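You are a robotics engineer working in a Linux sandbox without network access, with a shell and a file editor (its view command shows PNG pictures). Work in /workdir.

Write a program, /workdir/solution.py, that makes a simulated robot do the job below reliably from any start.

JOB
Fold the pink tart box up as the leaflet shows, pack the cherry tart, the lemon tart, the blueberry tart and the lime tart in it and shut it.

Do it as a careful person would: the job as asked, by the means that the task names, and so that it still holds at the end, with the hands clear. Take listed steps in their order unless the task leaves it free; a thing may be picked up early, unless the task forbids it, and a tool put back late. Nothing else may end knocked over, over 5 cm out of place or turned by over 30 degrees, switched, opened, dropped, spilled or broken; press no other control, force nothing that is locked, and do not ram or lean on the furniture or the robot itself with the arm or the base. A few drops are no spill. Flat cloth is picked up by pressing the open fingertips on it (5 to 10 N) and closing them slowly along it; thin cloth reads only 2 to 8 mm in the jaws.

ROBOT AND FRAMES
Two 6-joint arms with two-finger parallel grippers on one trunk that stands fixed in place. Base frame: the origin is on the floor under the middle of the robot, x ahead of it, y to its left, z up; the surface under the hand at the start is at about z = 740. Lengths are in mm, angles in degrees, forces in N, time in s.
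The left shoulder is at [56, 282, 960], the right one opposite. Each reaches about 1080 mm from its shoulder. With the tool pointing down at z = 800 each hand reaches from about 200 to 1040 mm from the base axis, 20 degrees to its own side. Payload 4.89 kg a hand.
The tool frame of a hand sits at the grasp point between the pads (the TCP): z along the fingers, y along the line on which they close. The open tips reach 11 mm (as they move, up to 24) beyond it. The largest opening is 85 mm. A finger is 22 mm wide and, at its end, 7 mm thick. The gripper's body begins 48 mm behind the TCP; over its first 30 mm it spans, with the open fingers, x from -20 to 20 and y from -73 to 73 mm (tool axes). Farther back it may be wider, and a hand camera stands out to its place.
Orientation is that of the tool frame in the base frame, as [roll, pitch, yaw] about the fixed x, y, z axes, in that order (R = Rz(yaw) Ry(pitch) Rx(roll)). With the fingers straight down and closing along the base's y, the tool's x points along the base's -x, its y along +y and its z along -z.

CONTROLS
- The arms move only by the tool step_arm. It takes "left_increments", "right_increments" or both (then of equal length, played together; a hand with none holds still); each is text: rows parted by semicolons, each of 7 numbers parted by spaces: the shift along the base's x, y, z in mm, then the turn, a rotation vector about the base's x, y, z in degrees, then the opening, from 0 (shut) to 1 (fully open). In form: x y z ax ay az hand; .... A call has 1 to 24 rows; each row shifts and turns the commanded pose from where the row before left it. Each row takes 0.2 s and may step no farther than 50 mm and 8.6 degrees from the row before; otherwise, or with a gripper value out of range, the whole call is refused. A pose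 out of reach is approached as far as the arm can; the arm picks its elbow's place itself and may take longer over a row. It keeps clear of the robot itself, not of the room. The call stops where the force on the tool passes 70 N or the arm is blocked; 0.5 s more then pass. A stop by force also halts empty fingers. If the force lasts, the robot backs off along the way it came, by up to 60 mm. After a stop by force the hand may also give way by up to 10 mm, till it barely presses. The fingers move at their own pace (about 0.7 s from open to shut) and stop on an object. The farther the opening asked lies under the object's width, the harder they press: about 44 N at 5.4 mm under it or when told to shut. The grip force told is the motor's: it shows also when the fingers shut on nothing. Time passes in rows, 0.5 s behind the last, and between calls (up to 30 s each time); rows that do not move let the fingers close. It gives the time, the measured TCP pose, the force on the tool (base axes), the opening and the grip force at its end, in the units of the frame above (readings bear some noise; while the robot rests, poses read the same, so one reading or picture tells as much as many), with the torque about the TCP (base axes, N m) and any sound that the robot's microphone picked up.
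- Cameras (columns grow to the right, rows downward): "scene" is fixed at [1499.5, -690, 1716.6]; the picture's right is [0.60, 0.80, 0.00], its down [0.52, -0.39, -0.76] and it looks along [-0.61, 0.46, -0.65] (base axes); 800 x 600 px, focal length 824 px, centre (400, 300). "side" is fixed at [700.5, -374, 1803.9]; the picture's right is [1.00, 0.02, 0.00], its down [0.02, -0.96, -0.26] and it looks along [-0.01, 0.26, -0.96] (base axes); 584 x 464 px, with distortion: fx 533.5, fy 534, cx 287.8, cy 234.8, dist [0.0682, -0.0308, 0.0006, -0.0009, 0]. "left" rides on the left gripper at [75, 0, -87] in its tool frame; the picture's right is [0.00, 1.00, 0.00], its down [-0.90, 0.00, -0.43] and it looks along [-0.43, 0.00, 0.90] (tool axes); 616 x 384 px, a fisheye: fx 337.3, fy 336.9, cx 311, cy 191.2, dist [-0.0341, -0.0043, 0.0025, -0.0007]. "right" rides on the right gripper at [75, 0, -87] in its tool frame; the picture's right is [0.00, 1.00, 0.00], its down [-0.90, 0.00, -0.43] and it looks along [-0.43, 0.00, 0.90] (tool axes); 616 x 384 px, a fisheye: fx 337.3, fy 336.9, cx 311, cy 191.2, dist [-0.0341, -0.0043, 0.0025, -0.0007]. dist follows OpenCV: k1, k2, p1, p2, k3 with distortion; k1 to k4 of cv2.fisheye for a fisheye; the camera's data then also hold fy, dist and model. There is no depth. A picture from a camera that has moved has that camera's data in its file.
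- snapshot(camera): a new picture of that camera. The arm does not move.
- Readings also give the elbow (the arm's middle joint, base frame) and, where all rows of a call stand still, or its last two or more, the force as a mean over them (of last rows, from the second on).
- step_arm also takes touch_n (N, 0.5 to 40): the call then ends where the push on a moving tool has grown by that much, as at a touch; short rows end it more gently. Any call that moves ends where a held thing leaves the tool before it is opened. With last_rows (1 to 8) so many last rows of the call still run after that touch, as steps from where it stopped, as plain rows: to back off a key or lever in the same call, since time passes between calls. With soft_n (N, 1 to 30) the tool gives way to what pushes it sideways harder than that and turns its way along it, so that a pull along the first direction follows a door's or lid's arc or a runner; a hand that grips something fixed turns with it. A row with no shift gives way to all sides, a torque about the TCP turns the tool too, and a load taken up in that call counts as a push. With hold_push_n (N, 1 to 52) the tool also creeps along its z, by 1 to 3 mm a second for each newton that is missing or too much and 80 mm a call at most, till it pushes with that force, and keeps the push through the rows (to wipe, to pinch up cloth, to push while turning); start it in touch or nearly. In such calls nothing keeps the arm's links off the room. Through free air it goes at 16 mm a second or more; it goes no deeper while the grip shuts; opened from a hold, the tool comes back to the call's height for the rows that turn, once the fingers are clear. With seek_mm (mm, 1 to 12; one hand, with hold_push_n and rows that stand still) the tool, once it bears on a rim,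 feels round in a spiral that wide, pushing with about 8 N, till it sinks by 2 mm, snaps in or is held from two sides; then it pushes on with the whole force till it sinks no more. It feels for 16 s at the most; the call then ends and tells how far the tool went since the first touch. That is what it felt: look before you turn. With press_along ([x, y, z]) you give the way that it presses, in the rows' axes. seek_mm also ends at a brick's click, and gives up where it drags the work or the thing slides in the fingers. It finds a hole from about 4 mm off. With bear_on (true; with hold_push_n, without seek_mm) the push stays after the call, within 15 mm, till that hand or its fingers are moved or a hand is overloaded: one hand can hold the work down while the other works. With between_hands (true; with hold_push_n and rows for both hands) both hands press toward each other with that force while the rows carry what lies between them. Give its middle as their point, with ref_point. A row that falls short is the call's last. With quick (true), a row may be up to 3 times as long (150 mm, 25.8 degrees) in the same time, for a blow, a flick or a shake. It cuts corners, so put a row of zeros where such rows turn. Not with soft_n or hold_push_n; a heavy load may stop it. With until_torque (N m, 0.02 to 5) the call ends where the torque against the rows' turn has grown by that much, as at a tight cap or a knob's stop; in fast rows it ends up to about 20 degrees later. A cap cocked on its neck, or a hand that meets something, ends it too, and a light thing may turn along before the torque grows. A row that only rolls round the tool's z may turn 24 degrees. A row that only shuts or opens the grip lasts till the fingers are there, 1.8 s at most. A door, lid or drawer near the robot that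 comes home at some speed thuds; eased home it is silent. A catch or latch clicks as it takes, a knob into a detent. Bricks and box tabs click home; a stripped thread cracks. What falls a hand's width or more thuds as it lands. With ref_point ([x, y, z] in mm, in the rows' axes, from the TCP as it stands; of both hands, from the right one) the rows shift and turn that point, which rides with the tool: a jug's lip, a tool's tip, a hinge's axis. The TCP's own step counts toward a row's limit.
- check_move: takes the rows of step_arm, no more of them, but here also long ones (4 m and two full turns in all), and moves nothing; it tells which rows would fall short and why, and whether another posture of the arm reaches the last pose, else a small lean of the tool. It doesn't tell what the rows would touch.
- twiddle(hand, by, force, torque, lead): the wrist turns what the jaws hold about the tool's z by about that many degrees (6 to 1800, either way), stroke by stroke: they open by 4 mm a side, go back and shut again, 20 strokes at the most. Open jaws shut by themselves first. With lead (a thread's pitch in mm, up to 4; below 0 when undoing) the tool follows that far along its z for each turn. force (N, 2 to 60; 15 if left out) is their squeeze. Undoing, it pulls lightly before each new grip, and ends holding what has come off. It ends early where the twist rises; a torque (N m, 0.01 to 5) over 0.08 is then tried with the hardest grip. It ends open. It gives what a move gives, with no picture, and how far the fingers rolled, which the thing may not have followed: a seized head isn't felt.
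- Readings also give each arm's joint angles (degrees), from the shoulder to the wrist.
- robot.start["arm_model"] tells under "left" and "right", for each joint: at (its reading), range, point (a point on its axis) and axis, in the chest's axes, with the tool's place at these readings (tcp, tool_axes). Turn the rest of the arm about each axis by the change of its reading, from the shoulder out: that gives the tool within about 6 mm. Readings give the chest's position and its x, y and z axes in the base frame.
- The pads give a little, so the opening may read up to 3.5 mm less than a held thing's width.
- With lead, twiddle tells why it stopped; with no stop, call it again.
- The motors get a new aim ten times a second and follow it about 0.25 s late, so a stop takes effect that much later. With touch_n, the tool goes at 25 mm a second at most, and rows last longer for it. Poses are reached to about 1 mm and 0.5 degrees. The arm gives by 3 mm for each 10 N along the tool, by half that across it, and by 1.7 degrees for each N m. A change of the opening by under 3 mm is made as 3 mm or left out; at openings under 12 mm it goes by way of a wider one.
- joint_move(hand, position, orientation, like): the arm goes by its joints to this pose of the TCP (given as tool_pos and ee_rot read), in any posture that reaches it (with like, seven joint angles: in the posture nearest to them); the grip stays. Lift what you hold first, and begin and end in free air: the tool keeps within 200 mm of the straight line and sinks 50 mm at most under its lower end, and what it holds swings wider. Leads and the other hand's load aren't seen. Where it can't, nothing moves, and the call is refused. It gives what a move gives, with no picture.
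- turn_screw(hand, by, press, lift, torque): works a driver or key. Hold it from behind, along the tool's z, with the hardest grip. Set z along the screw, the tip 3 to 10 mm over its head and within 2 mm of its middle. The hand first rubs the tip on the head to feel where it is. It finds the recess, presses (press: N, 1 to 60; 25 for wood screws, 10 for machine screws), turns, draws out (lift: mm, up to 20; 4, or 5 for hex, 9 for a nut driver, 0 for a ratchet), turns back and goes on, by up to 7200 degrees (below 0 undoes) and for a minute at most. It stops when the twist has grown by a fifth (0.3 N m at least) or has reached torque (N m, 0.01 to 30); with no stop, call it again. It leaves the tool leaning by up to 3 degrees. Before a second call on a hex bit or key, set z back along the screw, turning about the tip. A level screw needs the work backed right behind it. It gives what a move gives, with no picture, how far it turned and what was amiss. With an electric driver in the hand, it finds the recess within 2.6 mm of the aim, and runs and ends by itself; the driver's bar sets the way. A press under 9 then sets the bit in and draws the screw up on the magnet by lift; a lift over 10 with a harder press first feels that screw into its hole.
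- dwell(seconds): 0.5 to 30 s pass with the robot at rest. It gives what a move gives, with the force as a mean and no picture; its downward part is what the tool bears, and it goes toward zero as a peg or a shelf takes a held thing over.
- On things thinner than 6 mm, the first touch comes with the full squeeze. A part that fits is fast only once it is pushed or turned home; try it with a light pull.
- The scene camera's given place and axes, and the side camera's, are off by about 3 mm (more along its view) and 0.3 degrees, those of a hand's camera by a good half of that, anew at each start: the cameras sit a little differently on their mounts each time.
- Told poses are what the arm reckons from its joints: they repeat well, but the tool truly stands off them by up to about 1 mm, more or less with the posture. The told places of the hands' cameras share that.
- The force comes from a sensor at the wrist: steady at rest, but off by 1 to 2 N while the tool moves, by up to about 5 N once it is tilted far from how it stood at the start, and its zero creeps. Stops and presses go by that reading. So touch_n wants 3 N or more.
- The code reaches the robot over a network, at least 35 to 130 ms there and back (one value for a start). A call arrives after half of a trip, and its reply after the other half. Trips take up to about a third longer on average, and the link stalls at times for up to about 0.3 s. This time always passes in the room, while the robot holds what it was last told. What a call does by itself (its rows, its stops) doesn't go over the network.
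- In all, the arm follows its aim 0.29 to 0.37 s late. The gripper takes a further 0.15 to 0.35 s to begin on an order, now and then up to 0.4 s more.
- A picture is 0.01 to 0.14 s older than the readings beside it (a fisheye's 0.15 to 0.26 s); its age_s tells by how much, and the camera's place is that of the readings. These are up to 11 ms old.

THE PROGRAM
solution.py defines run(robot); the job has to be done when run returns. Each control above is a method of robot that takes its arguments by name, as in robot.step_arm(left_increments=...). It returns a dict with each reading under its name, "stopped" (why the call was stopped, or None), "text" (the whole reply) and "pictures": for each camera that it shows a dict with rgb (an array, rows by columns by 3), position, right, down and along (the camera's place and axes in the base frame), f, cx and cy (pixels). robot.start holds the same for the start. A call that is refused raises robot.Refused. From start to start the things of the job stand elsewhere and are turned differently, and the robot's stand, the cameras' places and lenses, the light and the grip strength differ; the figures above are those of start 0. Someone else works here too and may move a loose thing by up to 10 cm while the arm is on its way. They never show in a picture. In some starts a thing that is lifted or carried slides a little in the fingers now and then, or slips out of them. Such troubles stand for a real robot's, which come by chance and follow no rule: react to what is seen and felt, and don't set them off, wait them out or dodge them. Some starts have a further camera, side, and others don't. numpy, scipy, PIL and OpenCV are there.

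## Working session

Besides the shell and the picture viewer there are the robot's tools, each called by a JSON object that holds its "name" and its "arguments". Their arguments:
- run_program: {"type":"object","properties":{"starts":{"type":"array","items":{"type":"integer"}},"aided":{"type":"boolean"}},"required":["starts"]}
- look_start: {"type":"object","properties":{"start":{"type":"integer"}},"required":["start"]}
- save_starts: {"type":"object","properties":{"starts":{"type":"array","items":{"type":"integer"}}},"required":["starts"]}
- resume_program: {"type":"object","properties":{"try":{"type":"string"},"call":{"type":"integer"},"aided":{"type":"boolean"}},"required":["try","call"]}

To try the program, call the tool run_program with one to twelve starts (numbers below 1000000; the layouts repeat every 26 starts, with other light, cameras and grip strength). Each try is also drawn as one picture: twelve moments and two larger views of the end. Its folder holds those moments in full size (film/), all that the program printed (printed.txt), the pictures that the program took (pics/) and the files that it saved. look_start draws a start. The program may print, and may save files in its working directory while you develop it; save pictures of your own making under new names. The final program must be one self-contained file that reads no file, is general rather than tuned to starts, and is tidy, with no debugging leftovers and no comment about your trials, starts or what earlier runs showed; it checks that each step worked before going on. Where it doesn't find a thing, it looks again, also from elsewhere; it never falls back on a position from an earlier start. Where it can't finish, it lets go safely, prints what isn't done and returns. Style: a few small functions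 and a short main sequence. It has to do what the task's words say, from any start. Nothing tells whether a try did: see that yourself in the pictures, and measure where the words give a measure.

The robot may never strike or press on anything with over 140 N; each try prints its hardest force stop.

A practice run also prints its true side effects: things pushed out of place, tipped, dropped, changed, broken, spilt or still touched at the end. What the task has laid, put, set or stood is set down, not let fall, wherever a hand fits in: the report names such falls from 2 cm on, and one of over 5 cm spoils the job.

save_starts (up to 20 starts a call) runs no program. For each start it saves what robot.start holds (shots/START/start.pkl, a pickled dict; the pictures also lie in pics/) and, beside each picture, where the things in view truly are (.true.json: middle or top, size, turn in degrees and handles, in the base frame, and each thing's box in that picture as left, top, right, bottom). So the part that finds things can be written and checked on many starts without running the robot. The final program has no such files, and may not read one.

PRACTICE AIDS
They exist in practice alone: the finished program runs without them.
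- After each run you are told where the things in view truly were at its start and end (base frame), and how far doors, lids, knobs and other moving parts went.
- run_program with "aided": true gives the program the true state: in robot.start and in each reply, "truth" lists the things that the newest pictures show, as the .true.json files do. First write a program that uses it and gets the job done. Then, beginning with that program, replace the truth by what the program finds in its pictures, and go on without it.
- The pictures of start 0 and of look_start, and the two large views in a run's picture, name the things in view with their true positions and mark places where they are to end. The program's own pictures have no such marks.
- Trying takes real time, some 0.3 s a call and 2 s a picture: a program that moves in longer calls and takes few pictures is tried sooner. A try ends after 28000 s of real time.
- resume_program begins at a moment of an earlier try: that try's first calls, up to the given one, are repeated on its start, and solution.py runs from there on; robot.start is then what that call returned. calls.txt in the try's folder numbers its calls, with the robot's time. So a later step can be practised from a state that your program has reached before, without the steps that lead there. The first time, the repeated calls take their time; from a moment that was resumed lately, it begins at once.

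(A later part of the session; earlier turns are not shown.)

{"name": "run_program", "arguments": {"starts": [112,113,117,124,126,127,131,134,135,145,200,222]}}

```text
start 112: the program ran to its end; ended at 1193 s after 552 calls; force stops 0; side effects: none; picture: runs/083_start112/film.png
truly, at the start (base frame, mm): pink tart box middle [625.0, 3.0, 741.0], turned -84.0 degrees; cherry tart middle [357.0, -78.0, 750.0], turned 143.0 degrees; pink tart box inside top [627.0, 3.0, 743.0], turned -84.0 degrees; lemon tart middle [302.0, 70.0, 750.0], turned 177.0 degrees; blueberry tart middle [930.0, -156.0, 750.0], turned -33.0 degrees; lime tart middle [1037.0, -68.0, 750.0], turned -44.0 degrees; box leaflet middle [598.0, 262.0, 873.0], turned -3.0 degrees; pink tart box right side middle [636.0, -104.0, 741.0], turned to -0.0 degrees (shut 90.0, open 0.0); pink tart box left back ear middle [725.0, 121.0, 741.0], turned to 0.0 degrees (shut 90.0, open 0.0); pink tart box right front ear middle [524.0, -115.0, 741.0], turned to -0.0 degrees (shut 90.0, open 0.0); pink tart box left side middle [614.0, 110.0, 741.0], turned to -0.0 degrees (shut 90.0, open 0.0); pink tart box right back ear middle [747.0, -92.0, 741.0], turned to 0.0 degrees (shut 90.0, open 0.0); pink tart box left lid wing middle [836.0, 123.0, 741.0], turned to 0.0 degrees (shut 90.0, open 0.0); pink tart box left front ear middle [502.0, 98.0, 741.0], turned to -0.0 degrees (shut 90.0, open 0.0); pink tart box back wall middle [737.0, 15.0, 741.0], turned to -0.0 degrees (shut 90.0, open 0.0)
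truly, at the end (base frame, mm): pink tart box middle [517.0, -87.0, 741.0], turned -98.0 degrees; cherry tart middle [481.0, -114.0, 753.0], turned 133.0 degrees; pink tart box inside top [519.0, -87.0, 743.0], turned -98.0 degrees; lemon tart middle [548.0, -122.0, 753.0], turned 61.0 degrees; blueberry tart middle [555.0, -58.0, 753.0], turned -21.0 degrees; lime tart middle [489.0, -50.0, 753.0], turned -129.0 degrees; box leaflet middle [598.0, 262.0, 873.0], turned -3.0 degrees
truly, parts that move: pink tart box right side turns from 90 (shut) to 0 (open) degrees: -0 at the start, -0 to 143.7 on the way, 89.5 at the end; pink tart box left back ear turns from 90 (shut) to 0 (open) degrees: 0 at the start, -18.6 to 172 on the way, 90.1 at the end; pink tart box right front ear turns from 90 (shut) to 0 (open) degrees: -0 at the start, -19 to 148.7 on the way, 89.6 at the end; pink tart box left side turns from 90 (shut) to 0 (open) degrees: -0 at the start, -0 to 143.5 on the way, 89.5 at the end; pink tart box right back ear turns from 90 (shut) to 0 (open) degrees: 0 at the start, -19 to 172 on the way, 89.6 at the end; pink tart box left lid wing turns from 90 (shut) to 0 (open) degrees: 0 at the start, 0 to 172 on the way, 93.1 at the end; pink tart box left front ear turns from 90 (shut) to 0 (open) degrees: -0 at the start, -18.6 to 150.3 on the way, 89.6 at the end; pink tart box back wall turns from 90 (shut) to 0 (open) degrees: -0 at the start, -1.1 to 90.5 on the way, 90 at the end
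stage_tarts: there is no tart in the jaws

start 113: the program ran to its end; ended at 1199 s after 548 calls; force stops 0; side effects: none; picture: runs/083_start113/film.png
truly, at the start (base frame, mm): pink tart box middle [734.0, -64.0, 741.0], turned 80.0 degrees; cherry tart middle [329.0, -234.0, 750.0], turned 66.0 degrees; pink tart box inside top [733.0, -64.0, 743.0], turned 80.0 degrees; lemon tart middle [322.0, -42.0, 750.0], turned 95.0 degrees; blueberry tart middle [988.0, -97.0, 750.0], turned -119.0 degrees; lime tart middle [962.0, 112.0, 750.0], turned -120.0 degrees; box leaflet middle [603.0, 204.0, 873.0], turned -8.0 degrees; pink tart box right lid wing middle [533.0, 72.0, 741.0], turned to 0.0 degrees (shut 90.0, open 0.0); pink tart box right back ear middle [644.0, 61.0, 741.0], turned to 0.0 degrees (shut 90.0, open 0.0); pink tart box left side middle [715.0, -170.0, 741.0], turned to -0.0 degrees (shut 90.0, open 0.0); pink tart box lid middle [519.0, -24.0, 741.0], turned to 0.0 degrees (shut 90.0, open 0.0); pink tart box right side middle [754.0, 41.0, 741.0], turned to -0.0 degrees (shut 90.0, open 0.0); pink tart box back wall middle [624.0, -44.0, 741.0], turned to -0.0 degrees (shut 90.0, open 0.0); pink tart box left front ear middle [825.0, -190.0, 741.0], turned to -0.0 degrees (shut 90.0, open 0.0); pink tart box left back ear middle [605.0, -149.0, 741.0], turned to 0.0 degrees (shut 90.0, open 0.0); pink tart box lid flap middle [418.0, -6.0, 741.0], turned to 0.0 degrees (shut 90.0, open 0.0)
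truly, at the end (base frame, mm): pink tart box middle [511.0, -137.0, 741.0], turned -106.0 degrees; cherry tart middle [473.0, -159.0, 753.0], turned 57.0 degrees; pink tart box inside top [512.0, -138.0, 743.0], turned -106.0 degrees; lemon tart middle [536.0, -178.0, 753.0], turned -23.0 degrees; blueberry tart middle [556.0, -115.0, 753.0], turned -91.0 degrees; lime tart middle [492.0, -96.0, 753.0], turned 128.0 degrees
truly, parts that move: pink tart box right lid wing turns from 90 (shut) to 0 (open) degrees: 0 at the start, 0 to 172 on the way, 90.8 at the end; pink tart box right back ear turns from 90 (shut) to 0 (open) degrees: 0 at the start, -21 to 172 on the way, 89.7 at the end; pink tart box left side turns from 90 (shut) to 0 (open) degrees: -0 at the start, -0 to 143.7 on the way, 89.5 at the end; pink tart box lid turns from 90 (shut) to 0 (open) degrees: 0 at the start, -0.8 to 92.2 on the way, 92.2 at the end; pink tart box right side turns from 90 (shut) to 0 (open) degrees: -0 at the start, -0 to 144.5 on the way, 89.5 at the end; pink tart box back wall turns from 90 (shut) to 0 (open) degrees: -0 at the start, -2.2 to 90.5 on the way, 90.2 at the end; pink tart box left front ear turns from 90 (shut) to 0 (open) degrees: -0 at the start, -19 to 147.7 on the way, 89.6 at the end; pink tart box left back ear turns from 90 (shut) to 0 (open) degrees: 0 at the start, -19 to 172 on the way, 90 at the end

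start 117: the program ran to its end; ended at 1200 s after 560 calls; force stops 0; side effects: none; picture: runs/083_start117/film.png
truly, at the start (base frame, mm): pink tart box middle [590.0, -87.0, 741.0], turned -91.0 degrees; cherry tart middle [318.0, -133.0, 750.0], turned -30.0 degrees; pink tart box inside top [592.0, -87.0, 743.0], turned -91.0 degrees; lemon tart middle [339.0, 32.0, 750.0], turned -57.0 degrees; blueberry tart middle [1019.0, -149.0, 750.0], turned -27.0 degrees; lime tart middle [1024.0, 45.0, 750.0], turned -154.0 degrees; box leaflet middle [700.0, 241.0, 873.0], turned -3.0 degrees; pink tart box right side middle [588.0, -194.0, 741.0], turned to -0.0 degrees (shut 90.0, open 0.0); pink tart box right front ear middle [476.0, -192.0, 741.0], turned to -0.0 degrees (shut 90.0, open 0.0); pink tart box right back ear middle [700.0, -196.0, 741.0], turned to 0.0 degrees (shut 90.0, open 0.0); pink tart box left side middle [592.0, 20.0, 741.0], turned to -0.0 degrees (shut 90.0, open 0.0); pink tart box left front ear middle [480.0, 22.0, 741.0], turned to -0.0 degrees (shut 90.0, open 0.0); pink tart box left back ear middle [704.0, 18.0, 741.0], turned to 0.0 degrees (shut 90.0, open 0.0); pink tart box right lid wing middle [811.0, -188.0, 741.0], turned to 0.0 degrees (shut 90.0, open 0.0); pink tart box front wall middle [478.0, -85.0, 741.0], turned to -0.0 degrees (shut 90.0, open 0.0); pink tart box back wall middle [702.0, -89.0, 741.0], turned to -0.0 degrees (shut 90.0, open 0.0)
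truly, at the end (base frame, mm): pink tart box middle [511.0, -99.0, 741.0], turned -103.0 degrees; cherry tart middle [472.0, -124.0, 753.0], turned -49.0 degrees; pink tart box inside top [512.0, -100.0, 743.0], turned -103.0 degrees; lemon tart middle [535.0, -138.0, 753.0], turned -167.0 degrees; blueberry tart middle [551.0, -73.0, 753.0], turned -12.0 degrees; lime tart middle [484.0, -57.0, 753.0], turned 116.0 degrees
truly, parts that move: pink tart box right side turns from 90 (shut) to 0 (open) degrees: -0 at the start, -0 to 143.8 on the way, 89.5 at the end; pink tart box right front ear turns from 90 (shut) to 0 (open) degrees: -0 at the start, -19.1 to 147.7 on the way, 89.6 at the end; pink tart box right back ear turns from 90 (shut) to 0 (open) degrees: 0 at the start, -19.1 to 172 on the way, 89.6 at the end; pink tart box left side turns from 90 (shut) to 0 (open) degrees: -0 at the start, -0 to 143.2 on the way, 89.5 at the end; pink tart box left front ear turns from 90 (shut) to 0 (open) degrees: -0 at the start, -18 to 148.4 on the way, 89.6 at the end; pink tart box left back ear turns from 90 (shut) to 0 (open) degrees: 0 at the start, -17.9 to 172 on the way, 89.6 at the end; pink tart box right lid wing turns from 90 (shut) to 0 (open) degrees: 0 at the start, 0 to 172 on the way, 90.6 at the end; pink tart box front wall turns from 90 (shut) to 0 (open) degrees: -0 at the start, -0 to 93.9 on the way, 89.4 at the end

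start 124: the program ran to its end; ended at 1367 s after 672 calls; force stops 0; side effects: none; picture: runs/083_start124/film.png
truly, at the start (base frame, mm): pink tart box middle [600.0, -69.0, 741.0], turned -87.0 degrees; cherry tart middle [274.0, -63.0, 750.0], turned 162.0 degrees; pink tart box inside top [601.0, -69.0, 743.0], turned -87.0 degrees; lemon tart middle [286.0, 41.0, 750.0], turned -37.0 degrees; blueberry tart middle [1062.0, -113.0, 750.0], turned -150.0 degrees; lime tart middle [1041.0, 41.0, 750.0], turned -86.0 degrees; box leaflet middle [554.0, 231.0, 873.0], turned -6.0 degrees; pink tart box right side middle [606.0, -176.0, 741.0], turned to -0.0 degrees (shut 90.0, open 0.0); pink tart box right back ear middle [718.0, -170.0, 741.0], turned to 0.0 degrees (shut 90.0, open 0.0); pink tart box right front ear middle [494.0, -183.0, 741.0], turned to -0.0 degrees (shut 90.0, open 0.0); pink tart box right lid wing middle [828.0, -153.0, 741.0], turned to 0.0 degrees (shut 90.0, open 0.0); pink tart box left back ear middle [705.0, 44.0, 741.0], turned to 0.0 degrees (shut 90.0, open 0.0); pink tart box back wall middle [712.0, -63.0, 741.0], turned to -0.0 degrees (shut 90.0, open 0.0); pink tart box left lid wing middle [816.0, 40.0, 741.0], turned to 0.0 degrees (shut 90.0, open 0.0); pink tart box left side middle [594.0, 38.0, 741.0], turned to -0.0 degrees (shut 90.0, open 0.0); pink tart box front wall middle [488.0, -76.0, 741.0], turned to -0.0 degrees (shut 90.0, open 0.0)
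truly, at the end (base frame, mm): pink tart box middle [508.0, -100.0, 741.0], turned -103.0 degrees; cherry tart middle [470.0, -122.0, 753.0], turned 138.0 degrees; pink tart box inside top [510.0, -101.0, 743.0], turned -103.0 degrees; lemon tart middle [534.0, -142.0, 753.0], turned -159.0 degrees; blueberry tart middle [549.0, -74.0, 753.0], turned -149.0 degrees; lime tart middle [489.0, -60.0, 753.0], turned 111.0 degrees; box leaflet middle [556.0, 245.0, 873.0], turned -6.0 degrees
truly, parts that move: pink tart box right side turns from 90 (shut) to 0 (open) degrees: -0 at the start, -0 to 143.6 on the way, 89.5 at the end; pink tart box right back ear turns from 90 (shut) to 0 (open) degrees: 0 at the start, -18.7 to 172 on the way, 89.8 at the end; pink tart box right front ear turns from 90 (shut) to 0 (open) degrees: -0 at the start, -18.7 to 147.7 on the way, 89.6 at the end; pink tart box right lid wing turns from 90 (shut) to 0 (open) degrees: 0 at the start, 0 to 172 on the way, 90.5 at the end; pink tart box left back ear turns from 90 (shut) to 0 (open) degrees: 0 at the start, -18.6 to 172 on the way, 89.8 at the end; pink tart box back wall turns from 90 (shut) to 0 (open) degrees: -0 at the start, -1 to 90.5 on the way, 90.2 at the end; pink tart box left lid wing turns from 90 (shut) to 0 (open) degrees: 0 at the start, 0 to 172 on the way, 92.4 at the end; pink tart box left side turns from 90 (shut) to 0 (open) degrees: -0 at the start, -0 to 143.6 on the way, 89.5 at the end
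pack: there is no tart in the jaws

start 126: the program ran to its end; ended at 1180 s after 513 calls; force stops 0; side effects: none; picture: runs/083_start126/film.png
truly, at the start (base frame, mm): pink tart box middle [652.0, -120.0, 741.0], turned 115.0 degrees; cherry tart middle [264.0, -224.0, 750.0], turned 120.0 degrees; pink tart box inside top [650.0, -121.0, 743.0], turned 115.0 degrees; lemon tart middle [366.0, 91.0, 750.0], turned 16.0 degrees; blueberry tart middle [929.0, -236.0, 750.0], turned -158.0 degrees; lime tart middle [1058.0, -125.0, 750.0], turned 85.0 degrees; box leaflet middle [692.0, 170.0, 873.0], turned 2.0 degrees; pink tart box right front ear middle [709.0, 24.0, 741.0], turned to -0.0 degrees (shut 90.0, open 0.0); pink tart box left back ear middle [595.0, -264.0, 741.0], turned to 0.0 degrees (shut 90.0, open 0.0); pink tart box left side middle [696.0, -218.0, 741.0], turned to -0.0 degrees (shut 90.0, open 0.0); pink tart box right side middle [607.0, -23.0, 741.0], turned to -0.0 degrees (shut 90.0, open 0.0); pink tart box left lid wing middle [490.0, -301.0, 741.0], turned to 0.0 degrees (shut 90.0, open 0.0); pink tart box front wall middle [754.0, -74.0, 741.0], turned to -0.0 degrees (shut 90.0, open 0.0); pink tart box wall top middle [780.0, -61.0, 741.0], turned to -0.0 degrees (shut 90.0, open 0.0); pink tart box inner wall middle [806.0, -50.0, 741.0], turned to -0.0 degrees (shut 90.0, open 0.0); pink tart box left front ear middle [799.0, -171.0, 741.0], turned to -0.0 degrees (shut 90.0, open 0.0)
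truly, at the end (base frame, mm): pink tart box middle [509.0, -171.0, 741.0], turned -106.0 degrees; cherry tart middle [470.0, -193.0, 753.0], turned 107.0 degrees; pink tart box inside top [510.0, -171.0, 743.0], turned -106.0 degrees; lemon tart middle [534.0, -213.0, 753.0], turned -131.0 degrees; blueberry tart middle [550.0, -148.0, 753.0], turned -132.0 degrees; lime tart middle [487.0, -131.0, 753.0], turned 6.0 degrees
truly, parts that move: pink tart box right front ear turns from 90 (shut) to 0 (open) degrees: -0 at the start, -20.8 to 148.3 on the way, 89.6 at the end; pink tart box left back ear turns from 90 (shut) to 0 (open) degrees: 0 at the start, -17.3 to 172 on the way, 89.9 at the end; pink tart box left side turns from 90 (shut) to 0 (open) degrees: -0 at the start, -0 to 143 on the way, 89.5 at the end; pink tart box right side turns from 90 (shut) to 0 (open) degrees: -0 at the start, -0 to 144.5 on the way, 89.5 at the end; pink tart box left lid wing turns from 90 (shut) to 0 (open) degrees: 0 at the start, 0 to 172 on the way, 93 at the end; pink tart box front wall turns from 90 (shut) to 0 (open) degrees: -0 at the start, -0.1 to 94 on the way, 89.4 at the end; pink tart box wall top turns from 90 (shut) to 0 (open) degrees: -0 at the start, -0 to 97.4 on the way, 88.2 at the end; pink tart box inner wall turns from 90 (shut) to 0 (open) degrees: -0 at the start, -0 to 109 on the way, 91 at the end

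start 127: the program ran to its end; ended at 1144 s after 528 calls; force stops 0; side effects: none; picture: runs/083_start127/film.png
truly, at the start (base frame, mm): pink tart box middle [632.0, -36.0, 741.0], turned -83.0 degrees; cherry tart middle [339.0, -24.0, 750.0], turned -106.0 degrees; pink tart box inside top [634.0, -36.0, 743.0], turned -83.0 degrees; lemon tart middle [390.0, 102.0, 750.0], turned 46.0 degrees; blueberry tart middle [1038.0, -113.0, 750.0], turned -86.0 degrees; lime tart middle [1039.0, 38.0, 750.0], turned 141.0 degrees; box leaflet middle [613.0, 294.0, 873.0], turned -4.0 degrees; pink tart box right side middle [645.0, -143.0, 741.0], turned to -0.0 degrees (shut 90.0, open 0.0); pink tart box right front ear middle [534.0, -156.0, 741.0], turned to -0.0 degrees (shut 90.0, open 0.0); pink tart box right back ear middle [756.0, -129.0, 741.0], turned to 0.0 degrees (shut 90.0, open 0.0); pink tart box front wall middle [521.0, -50.0, 741.0], turned to -0.0 degrees (shut 90.0, open 0.0); pink tart box wall top middle [492.0, -54.0, 741.0], turned to -0.0 degrees (shut 90.0, open 0.0); pink tart box back wall middle [744.0, -23.0, 741.0], turned to -0.0 degrees (shut 90.0, open 0.0); pink tart box inner wall middle [464.0, -57.0, 741.0], turned to -0.0 degrees (shut 90.0, open 0.0); pink tart box right lid wing middle [865.0, -105.0, 741.0], turned to 0.0 degrees (shut 90.0, open 0.0); pink tart box left side middle [619.0, 70.0, 741.0], turned to -0.0 degrees (shut 90.0, open 0.0)
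truly, at the end (base frame, mm): pink tart box middle [529.0, -66.0, 741.0], turned -99.0 degrees; cherry tart middle [494.0, -92.0, 753.0], turned -148.0 degrees; pink tart box inside top [531.0, -67.0, 743.0], turned -99.0 degrees; lemon tart middle [561.0, -105.0, 753.0], turned -29.0 degrees; blueberry tart middle [569.0, -39.0, 753.0], turned -44.0 degrees; lime tart middle [504.0, -31.0, 753.0], turned 56.0 degrees; box leaflet middle [613.0, 294.0, 873.0], turned -4.0 degrees
truly, parts that move: pink tart box right side turns from 90 (shut) to 0 (open) degrees: -0 at the start, -0 to 143.6 on the way, 89.5 at the end; pink tart box right front ear turns from 90 (shut) to 0 (open) degrees: -0 at the start, -18.8 to 150 on the way, 89.6 at the end; pink tart box right back ear turns from 90 (shut) to 0 (open) degrees: 0 at the start, -18.7 to 172 on the way, 89.6 at the end; pink tart box front wall turns from 90 (shut) to 0 (open) degrees: -0 at the start, -0 to 93.1 on the way, 89.4 at the end; pink tart box wall top turns from 90 (shut) to 0 (open) degrees: -0 at the start, -0 to 98.5 on the way, 90.5 at the end; pink tart box back wall turns from 90 (shut) to 0 (open) degrees: -0 at the start, -1.6 to 90.5 on the way, 90 at the end; pink tart box inner wall turns from 90 (shut) to 0 (open) degrees: -0 at the start, -0 to 109 on the way, 88.7 at the end; pink tart box right lid wing turns from 90 (shut) to 0 (open) degrees: 0 at the start, -0.5 to 172 on the way, 90.6 at the end

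start 131: the program ran to its end; ended at 1162 s after 522 calls; force stops 0; side effects: none; picture: runs/083_start131/film.png
truly, at the start (base frame, mm): pink tart box middle [567.0, -3.0, 741.0], turned -97.0 degrees; cherry tart middle [314.0, 158.0, 750.0], turned 75.0 degrees; pink tart box inside top [568.0, -4.0, 743.0], turned -97.0 degrees; lemon tart middle [271.0, -53.0, 750.0], turned 168.0 degrees; blueberry tart middle [968.0, 156.0, 750.0], turned -60.0 degrees; lime tart middle [1049.0, -115.0, 750.0], turned -170.0 degrees; box leaflet middle [695.0, 262.0, 873.0], turned -4.0 degrees; pink tart box left side middle [580.0, 103.0, 741.0], turned to -0.0 degrees (shut 90.0, open 0.0); pink tart box left front ear middle [469.0, 117.0, 741.0], turned to -0.0 degrees (shut 90.0, open 0.0); pink tart box right back ear middle [664.0, -124.0, 741.0], turned to 0.0 degrees (shut 90.0, open 0.0); pink tart box left back ear middle [691.0, 89.0, 741.0], turned to 0.0 degrees (shut 90.0, open 0.0); pink tart box right lid wing middle [775.0, -128.0, 741.0], turned to 0.0 degrees (shut 90.0, open 0.0); pink tart box right side middle [553.0, -110.0, 741.0], turned to -0.0 degrees (shut 90.0, open 0.0); pink tart box front wall middle [455.0, 11.0, 741.0], turned to -0.0 degrees (shut 90.0, open 0.0); pink tart box wall top middle [427.0, 15.0, 741.0], turned to -0.0 degrees (shut 90.0, open 0.0); pink tart box back wall middle [678.0, -18.0, 741.0], turned to -0.0 degrees (shut 90.0, open 0.0)
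truly, at the end (base frame, mm): pink tart box middle [521.0, -88.0, 741.0], turned -99.0 degrees; cherry tart middle [486.0, -116.0, 753.0], turned 47.0 degrees; pink tart box inside top [522.0, -88.0, 743.0], turned -99.0 degrees; lemon tart middle [551.0, -127.0, 753.0], turned 56.0 degrees; blueberry tart middle [556.0, -61.0, 753.0], turned 32.0 degrees; lime tart middle [494.0, -51.0, 753.0], turned 113.0 degrees
truly, parts that move: pink tart box left side turns from 90 (shut) to 0 (open) degrees: -0 at the start, -0 to 143.5 on the way, 89.6 at the end; pink tart box left front ear turns from 90 (shut) to 0 (open) degrees: -0 at the start, -18.4 to 149.1 on the way, 89.6 at the end; pink tart box right back ear turns from 90 (shut) to 0 (open) degrees: 0 at the start, -19 to 172 on the way, 89.5 at the end; pink tart box left back ear turns from 90 (shut) to 0 (open) degrees: 0 at the start, -18.4 to 172 on the way, 89.8 at the end; pink tart box right lid wing turns from 90 (shut) to 0 (open) degrees: 0 at the start, 0 to 172 on the way, 90.8 at the end; pink tart box right side turns from 90 (shut) to 0 (open) degrees: -0 at the start, -0 to 143.7 on the way, 89.5 at the end; pink tart box front wall turns from 90 (shut) to 0 (open) degrees: -0 at the start, -0 to 92.8 on the way, 89.5 at the end; pink tart box wall top turns from 90 (shut) to 0 (open) degrees: -0 at the start, -0 to 98.1 on the way, 82.4 at the end
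stage_tarts: there is no tart in the jaws

start 134: the program ran to its end; ended at 1030 s after 477 calls; force stops 0; side effects: none; picture: runs/083_start134/film.png
truly, at the start (base frame, mm): pink tart box middle [664.0, -200.0, 741.0], turned -151.0 degrees; cherry tart middle [475.0, -4.0, 750.0], turned -36.0 degrees; pink tart box inside top [665.0, -201.0, 743.0], turned -151.0 degrees; lemon tart middle [608.0, 134.0, 750.0], turned -156.0 degrees; blueberry tart middle [907.0, -572.0, 750.0], turned 43.0 degrees; lime tart middle [1055.0, -454.0, 750.0], turned -42.0 degrees; pink tart box inner wall middle [581.0, -52.0, 741.0], turned to -0.0 degrees (shut 90.0, open 0.0); pink tart box wall top middle [595.0, -76.0, 741.0], turned to -0.0 degrees (shut 90.0, open 0.0); pink tart box left front ear middle [702.0, -49.0, 741.0], turned to -0.0 degrees (shut 90.0, open 0.0); pink tart box front wall middle [609.0, -102.0, 741.0], turned to -0.0 degrees (shut 90.0, open 0.0); pink tart box right front ear middle [516.0, -154.0, 741.0], turned to -0.0 degrees (shut 90.0, open 0.0); pink tart box left side middle [758.0, -147.0, 741.0], turned to -0.0 degrees (shut 90.0, open 0.0); box leaflet middle [927.0, -12.0, 873.0], turned -52.0 degrees; pink tart box right back ear middle [626.0, -349.0, 741.0], turned to 0.0 degrees (shut 90.0, open 0.0); pink tart box right side middle [571.0, -252.0, 741.0], turned to -0.0 degrees (shut 90.0, open 0.0); pink tart box right lid wing middle [689.0, -441.0, 741.0], turned to 0.0 degrees (shut 90.0, open 0.0)
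truly, at the end (base frame, mm): pink tart box middle [495.0, -82.0, 741.0], turned -114.0 degrees; cherry tart middle [452.0, -100.0, 753.0], turned -51.0 degrees; pink tart box inside top [497.0, -83.0, 743.0], turned -114.0 degrees; lemon tart middle [514.0, -127.0, 753.0], turned 81.0 degrees; blueberry tart middle [538.0, -66.0, 753.0], turned 74.0 degrees; lime tart middle [480.0, -43.0, 753.0], turned 69.0 degrees
truly, parts that move: pink tart box inner wall turns from 90 (shut) to 0 (open) degrees: -0 at the start, -0 to 109 on the way, 90 at the end; pink tart box wall top turns from 90 (shut) to 0 (open) degrees: -0 at the start, -0 to 96.5 on the way, 89.3 at the end; pink tart box left front ear turns from 90 (shut) to 0 (open) degrees: -0 at the start, -17.4 to 151 on the way, 89.6 at the end; pink tart box front wall turns from 90 (shut) to 0 (open) degrees: -0 at the start, -0 to 92 on the way, 89.4 at the end; pink tart box right front ear turns from 90 (shut) to 0 (open) degrees: -0 at the start, -18.6 to 148.3 on the way, 89.6 at the end; pink tart box left side turns from 90 (shut) to 0 (open) degrees: -0 at the start, -0 to 143 on the way, 89.5 at the end; pink tart box right back ear turns from 90 (shut) to 0 (open) degrees: 0 at the start, -18.6 to 172 on the way, 89.6 at the end; pink tart box right side turns from 90 (shut) to 0 (open) degrees: -0 at the start, -0 to 143.5 on the way, 89.5 at the end

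start 135: the program ran to its end; ended at 1440 s after 665 calls; force stops 0; side effects: none; picture: runs/083_start135/film.png
truly, at the start (base frame, mm): pink tart box middle [701.0, 146.0, 741.0], turned -68.0 degrees; cherry tart middle [384.0, 10.0, 750.0], turned 21.0 degrees; pink tart box inside top [702.0, 146.0, 743.0], turned -68.0 degrees; lemon tart middle [301.0, 205.0, 750.0], turned -130.0 degrees; blueberry tart middle [994.0, -18.0, 750.0], turned 160.0 degrees; lime tart middle [1085.0, 153.0, 750.0], turned 54.0 degrees; pink tart box right front ear middle [637.0, 4.0, 741.0], turned to -0.0 degrees (shut 90.0, open 0.0); box leaflet middle [605.0, 405.0, 873.0], turned 2.0 degrees; pink tart box inner wall middle [543.0, 82.0, 741.0], turned to -0.0 degrees (shut 90.0, open 0.0); pink tart box wall top middle [570.0, 93.0, 741.0], turned to -0.0 degrees (shut 90.0, open 0.0); pink tart box left front ear middle [556.0, 203.0, 741.0], turned to -0.0 degrees (shut 90.0, open 0.0); pink tart box front wall middle [597.0, 104.0, 741.0], turned to -0.0 degrees (shut 90.0, open 0.0); pink tart box right side middle [741.0, 46.0, 741.0], turned to -0.0 degrees (shut 90.0, open 0.0); pink tart box left side middle [661.0, 245.0, 741.0], turned to -0.0 degrees (shut 90.0, open 0.0); pink tart box left back ear middle [764.0, 287.0, 741.0], turned to 0.0 degrees (shut 90.0, open 0.0); pink tart box right back ear middle [844.0, 88.0, 741.0], turned to 0.0 degrees (shut 90.0, open 0.0)
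truly, at the end (base frame, mm): pink tart box middle [508.0, 47.0, 741.0], turned -103.0 degrees; cherry tart middle [472.0, 20.0, 753.0], turned 1.0 degrees; pink tart box inside top [510.0, 46.0, 743.0], turned -103.0 degrees; lemon tart middle [534.0, 5.0, 753.0], turned 40.0 degrees; blueberry tart middle [550.0, 70.0, 753.0], turned 167.0 degrees; lime tart middle [483.0, 87.0, 753.0], turned 137.0 degrees; box leaflet middle [612.0, 430.0, 873.0], turned 2.0 degrees
truly, parts that move: pink tart box right front ear turns from 90 (shut) to 0 (open) degrees: -0 at the start, -15.9 to 149.6 on the way, 89.6 at the end; pink tart box inner wall turns from 90 (shut) to 0 (open) degrees: -0 at the start, -0 to 108.6 on the way, 89.5 at the end; pink tart box wall top turns from 90 (shut) to 0 (open) degrees: -0 at the start, -0 to 96.9 on the way, 89.7 at the end; pink tart box left front ear turns from 90 (shut) to 0 (open) degrees: -0 at the start, -18.2 to 151.5 on the way, 89.6 at the end; pink tart box front wall turns from 90 (shut) to 0 (open) degrees: -0 at the start, -0 to 95.2 on the way, 89.4 at the end; pink tart box right side turns from 90 (shut) to 0 (open) degrees: -0 at the start, -0 to 142.4 on the way, 89.5 at the end; pink tart box left side turns from 90 (shut) to 0 (open) degrees: -0 at the start, -0 to 143.4 on the way, 89.5 at the end; pink tart box left back ear turns from 90 (shut) to 0 (open) degrees: 0 at the start, -18.2 to 172 on the way, 89.8 at the end

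start 145: the program ran to its end; ended at 1051 s after 470 calls; force stops 0; side effects: none; picture: runs/083_start145/film.png
truly, at the start (base frame, mm): pink tart box middle [680.0, -90.0, 741.0], turned -128.0 degrees; cherry tart middle [487.0, 77.0, 750.0], turned 129.0 degrees; pink tart box inside top [681.0, -91.0, 743.0], turned -128.0 degrees; lemon tart middle [621.0, 244.0, 750.0], turned 86.0 degrees; blueberry tart middle [921.0, -463.0, 750.0], turned 45.0 degrees; lime tart middle [1071.0, -441.0, 750.0], turned -42.0 degrees; pink tart box left front ear middle [657.0, 63.0, 741.0], turned to -0.0 degrees (shut 90.0, open 0.0); pink tart box inner wall middle [546.0, 14.0, 741.0], turned to -0.0 degrees (shut 90.0, open 0.0); pink tart box wall top middle [568.0, -4.0, 741.0], turned to -0.0 degrees (shut 90.0, open 0.0); pink tart box left side middle [746.0, -6.0, 741.0], turned to -0.0 degrees (shut 90.0, open 0.0); pink tart box front wall middle [591.0, -21.0, 741.0], turned to -0.0 degrees (shut 90.0, open 0.0); pink tart box right side middle [614.0, -175.0, 741.0], turned to -0.0 degrees (shut 90.0, open 0.0); pink tart box right back ear middle [702.0, -244.0, 741.0], turned to 0.0 degrees (shut 90.0, open 0.0); pink tart box right front ear middle [525.0, -106.0, 741.0], turned to -0.0 degrees (shut 90.0, open 0.0); box leaflet middle [975.0, 43.0, 873.0], turned -43.0 degrees; pink tart box left back ear middle [834.0, -75.0, 741.0], turned to 0.0 degrees (shut 90.0, open 0.0)
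truly, at the end (base frame, mm): pink tart box middle [533.0, 10.0, 741.0], turned -127.0 degrees; cherry tart middle [492.0, 3.0, 753.0], turned 89.0 degrees; pink tart box inside top [535.0, 9.0, 743.0], turned -127.0 degrees; lemon tart middle [541.0, -35.0, 753.0], turned 136.0 degrees; blueberry tart middle [581.0, 16.0, 753.0], turned 54.0 degrees; lime tart middle [525.0, 59.0, 753.0], turned 55.0 degrees
truly, parts that move: pink tart box left front ear turns from 90 (shut) to 0 (open) degrees: -0 at the start, -18.8 to 145.8 on the way, 89.6 at the end; pink tart box inner wall turns from 90 (shut) to 0 (open) degrees: -0 at the start, -0 to 108.6 on the way, 94.2 at the end; pink tart box wall top turns from 90 (shut) to 0 (open) degrees: -0 at the start, -0 to 97.5 on the way, 85 at the end; pink tart box left side turns from 90 (shut) to 0 (open) degrees: -0 at the start, -0 to 143.7 on the way, 89.5 at the end; pink tart box front wall turns from 90 (shut) to 0 (open) degrees: -0 at the start, -0 to 95 on the way, 89.5 at the end; pink tart box right side turns from 90 (shut) to 0 (open) degrees: -0 at the start, -0 to 143.8 on the way, 89.5 at the end; pink tart box right back ear turns from 90 (shut) to 0 (open) degrees: 0 at the start, -19.2 to 172 on the way, 90.8 at the end; pink tart box right front ear turns from 90 (shut) to 0 (open) degrees: -0 at the start, -19.2 to 149.7 on the way, 89.6 at the end

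start 200: the program ran to its end; ended at 1096 s after 497 calls; force stops 0; side effects: none; picture: runs/083_start200/film.png
truly, at the start (base frame, mm): pink tart box middle [552.0, -30.0, 741.0], turned -122.0 degrees; cherry tart middle [317.0, -94.0, 750.0], turned 152.0 degrees; pink tart box inside top [554.0, -31.0, 743.0], turned -122.0 degrees; lemon tart middle [351.0, 139.0, 750.0], turned 69.0 degrees; blueberry tart middle [999.0, -181.0, 750.0], turned -117.0 degrees; lime tart middle [954.0, 142.0, 750.0], turned -121.0 degrees; box leaflet middle [659.0, 272.0, 873.0], turned 0.0 degrees; pink tart box left front ear middle [513.0, 120.0, 741.0], turned to -0.0 degrees (shut 90.0, open 0.0); pink tart box left side middle [608.0, 62.0, 741.0], turned to -0.0 degrees (shut 90.0, open 0.0); pink tart box right back ear middle [591.0, -179.0, 741.0], turned to 0.0 degrees (shut 90.0, open 0.0); pink tart box right lid wing middle [691.0, -229.0, 741.0], turned to 0.0 degrees (shut 90.0, open 0.0); pink tart box front wall middle [457.0, 29.0, 741.0], turned to -0.0 degrees (shut 90.0, open 0.0); pink tart box wall top middle [432.0, 44.0, 741.0], turned to -0.0 degrees (shut 90.0, open 0.0); pink tart box right side middle [496.0, -121.0, 741.0], turned to -0.0 degrees (shut 90.0, open 0.0); pink tart box inner wall middle [408.0, 59.0, 741.0], turned to -0.0 degrees (shut 90.0, open 0.0); pink tart box back wall middle [648.0, -89.0, 741.0], turned to -0.0 degrees (shut 90.0, open 0.0)
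truly, at the end (base frame, mm): pink tart box middle [522.0, -90.0, 741.0], turned -99.0 degrees; cherry tart middle [485.0, -117.0, 753.0], turned 144.0 degrees; pink tart box inside top [524.0, -90.0, 743.0], turned -99.0 degrees; lemon tart middle [553.0, -129.0, 753.0], turned -46.0 degrees; blueberry tart middle [561.0, -64.0, 753.0], turned -111.0 degrees; lime tart middle [497.0, -52.0, 753.0], turned 148.0 degrees
truly, parts that move: pink tart box left front ear turns from 90 (shut) to 0 (open) degrees: -0 at the start, -18.4 to 148.7 on the way, 89.6 at the end; pink tart box left side turns from 90 (shut) to 0 (open) degrees: -0 at the start, -0 to 143.4 on the way, 89.5 at the end; pink tart box right back ear turns from 90 (shut) to 0 (open) degrees: 0 at the start, -19.8 to 172 on the way, 89.6 at the end; pink tart box right lid wing turns from 90 (shut) to 0 (open) degrees: 0 at the start, 0 to 172 on the way, 90.5 at the end; pink tart box front wall turns from 90 (shut) to 0 (open) degrees: -0 at the start, -0 to 94.4 on the way, 89.4 at the end; pink tart box wall top turns from 90 (shut) to 0 (open) degrees: -0 at the start, -0 to 98.6 on the way, 90.8 at the end; pink tart box right side turns from 90 (shut) to 0 (open) degrees: -0 at the start, -0 to 144.1 on the way, 89.5 at the end; pink tart box inner wall turns from 90 (shut) to 0 (open) degrees: -0 at the start, -0 to 108.4 on the way, 88.4 at the end

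start 222: the program ran to its end; ended at 1131 s after 488 calls; force stops 0; side effects: none; picture: runs/083_start222/film.png
truly, at the start (base frame, mm): pink tart box middle [621.0, -379.0, 741.0], turned -119.0 degrees; cherry tart middle [425.0, -181.0, 750.0], turned 132.0 degrees; pink tart box inside top [623.0, -379.0, 743.0], turned -119.0 degrees; lemon tart middle [465.0, -91.0, 750.0], turned -161.0 degrees; blueberry tart middle [844.0, -709.0, 750.0], turned -158.0 degrees; lime tart middle [1046.0, -553.0, 750.0], turned 105.0 degrees; pink tart box right front ear middle [471.0, -419.0, 741.0], turned to -0.0 degrees (shut 90.0, open 0.0); pink tart box right side middle [570.0, -473.0, 741.0], turned to -0.0 degrees (shut 90.0, open 0.0); pink tart box wall top middle [497.0, -311.0, 741.0], turned to -0.0 degrees (shut 90.0, open 0.0); pink tart box front wall middle [522.0, -325.0, 741.0], turned to -0.0 degrees (shut 90.0, open 0.0); pink tart box inner wall middle [472.0, -298.0, 741.0], turned to -0.0 degrees (shut 90.0, open 0.0); pink tart box left front ear middle [573.0, -231.0, 741.0], turned to -0.0 degrees (shut 90.0, open 0.0); pink tart box right back ear middle [668.0, -526.0, 741.0], turned to 0.0 degrees (shut 90.0, open 0.0); box leaflet middle [797.0, -64.0, 873.0], turned -40.0 degrees; pink tart box back wall middle [720.0, -432.0, 741.0], turned to -0.0 degrees (shut 90.0, open 0.0); pink tart box left side middle [672.0, -284.0, 741.0], turned to -0.0 degrees (shut 90.0, open 0.0)
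truly, at the end (base frame, mm): pink tart box middle [444.0, -169.0, 741.0], turned -135.0 degrees; cherry tart middle [400.0, -171.0, 753.0], turned 107.0 degrees; pink tart box inside top [445.0, -170.0, 743.0], turned -135.0 degrees; lemon tart middle [446.0, -216.0, 753.0], turned -125.0 degrees; blueberry tart middle [492.0, -169.0, 753.0], turned -139.0 degrees; lime tart middle [446.0, -123.0, 753.0], turned -168.0 degrees; pink tart box right back ear middle [465.0, -265.0, 767.0], turned to 89.9 degrees (shut 90.0, open 0.0)
truly, parts that move: pink tart box right front ear turns from 90 (shut) to 0 (open) degrees: -0 at the start, -18.4 to 147.8 on the way, 89.6 at the end; pink tart box right side turns from 90 (shut) to 0 (open) degrees: -0 at the start, -0 to 143.5 on the way, 89.5 at the end; pink tart box wall top turns from 90 (shut) to 0 (open) degrees: -0 at the start, -0 to 98.6 on the way, 90.1 at the end; pink tart box front wall turns from 90 (shut) to 0 (open) degrees: -0 at the start, -0 to 93.1 on the way, 89.4 at the end; pink tart box inner wall turns from 90 (shut) to 0 (open) degrees: -0 at the start, -0 to 108.5 on the way, 89.2 at the end; pink tart box left front ear turns from 90 (shut) to 0 (open) degrees: -0 at the start, -16.6 to 147 on the way, 89.6 at the end; pink tart box right back ear turns from 90 (shut) to 0 (open) degrees: 0 at the start, -18.4 to 172 on the way, 89.9 at the end; pink tart box back wall turns from 90 (shut) to 0 (open) degrees: -0 at the start, -2.3 to 90.5 on the way, 89.8 at the end
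```

```bash
cd /workdir; ls runs/083_start112 runs/083_start112/film; ls runs/083_start112/pics | tail -4; cat runs/083_start112/film/*.json 2>/dev/null | head -c 600; tail -3 runs/083_start112/calls.txt | cut -c1-200
```

```text
runs/083_start112:
calls.txt
film
film.png
pics
printed.txt
solution.py

runs/083_start112/film:
00_0s.png
01_25s.png
02_85s.png
03_128s.png
04_180s.png
05_286s.png
06_394s.png
07_619s.png
08_728s.png
09_854s.png
10_1053s.png
11_1193s.png
591_left.json
591_left.png
609_right.json
609_right.png
550 1187.8 s dwell
551 1187.9 s snapshot
552 1192.8 s step_arm
```

```bash
cd /workdir && cat > ends.py <<'E'
import sys,glob,cv2,numpy as np,re,os
ims=[]
for d in sorted(glob.glob('runs/%s_*'%sys.argv[1])):
    im=cv2.imread(sorted(glob.glob(d+'/film/11_*'))[0]); f=im.astype(float); b,g,r=f[...,0],f[...,1],f[...,2]
    m=((r+b-2*g)/(r+g+b+30)>0.08)&(r>150); m=cv2.erode(m.astype(np.uint8),np.ones((9,9)))
    n,lab,st,c=cv2.connectedComponentsWithStats(m); x,y=c[1+st[1:,4].argmax()].astype(int)
    crop=cv2.resize(cv2.getRectSubPix(im,(130,110),(float(x),float(y+5))),(325,275),interpolation=cv2.INTER_CUBIC)
    cv2.putText(crop,d.split('start')[1],(5,20),0,0.7,(255,0,0),2); ims.append(crop)
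ims+=[0*ims[0]]*(-len(ims)%4)
cv2.imwrite('ends_%s.png'%sys.argv[1],np.vstack([np.hstack(ims[i:i+4]) for i in range(0,len(ims),4)]))
E
python3 ends.py 083; ls runs/083_start112/pics | wc -l;  ls runs/083_start222/pics | tail -3
```

```text
170
524_left.png
541_right.json
541_right.png
```

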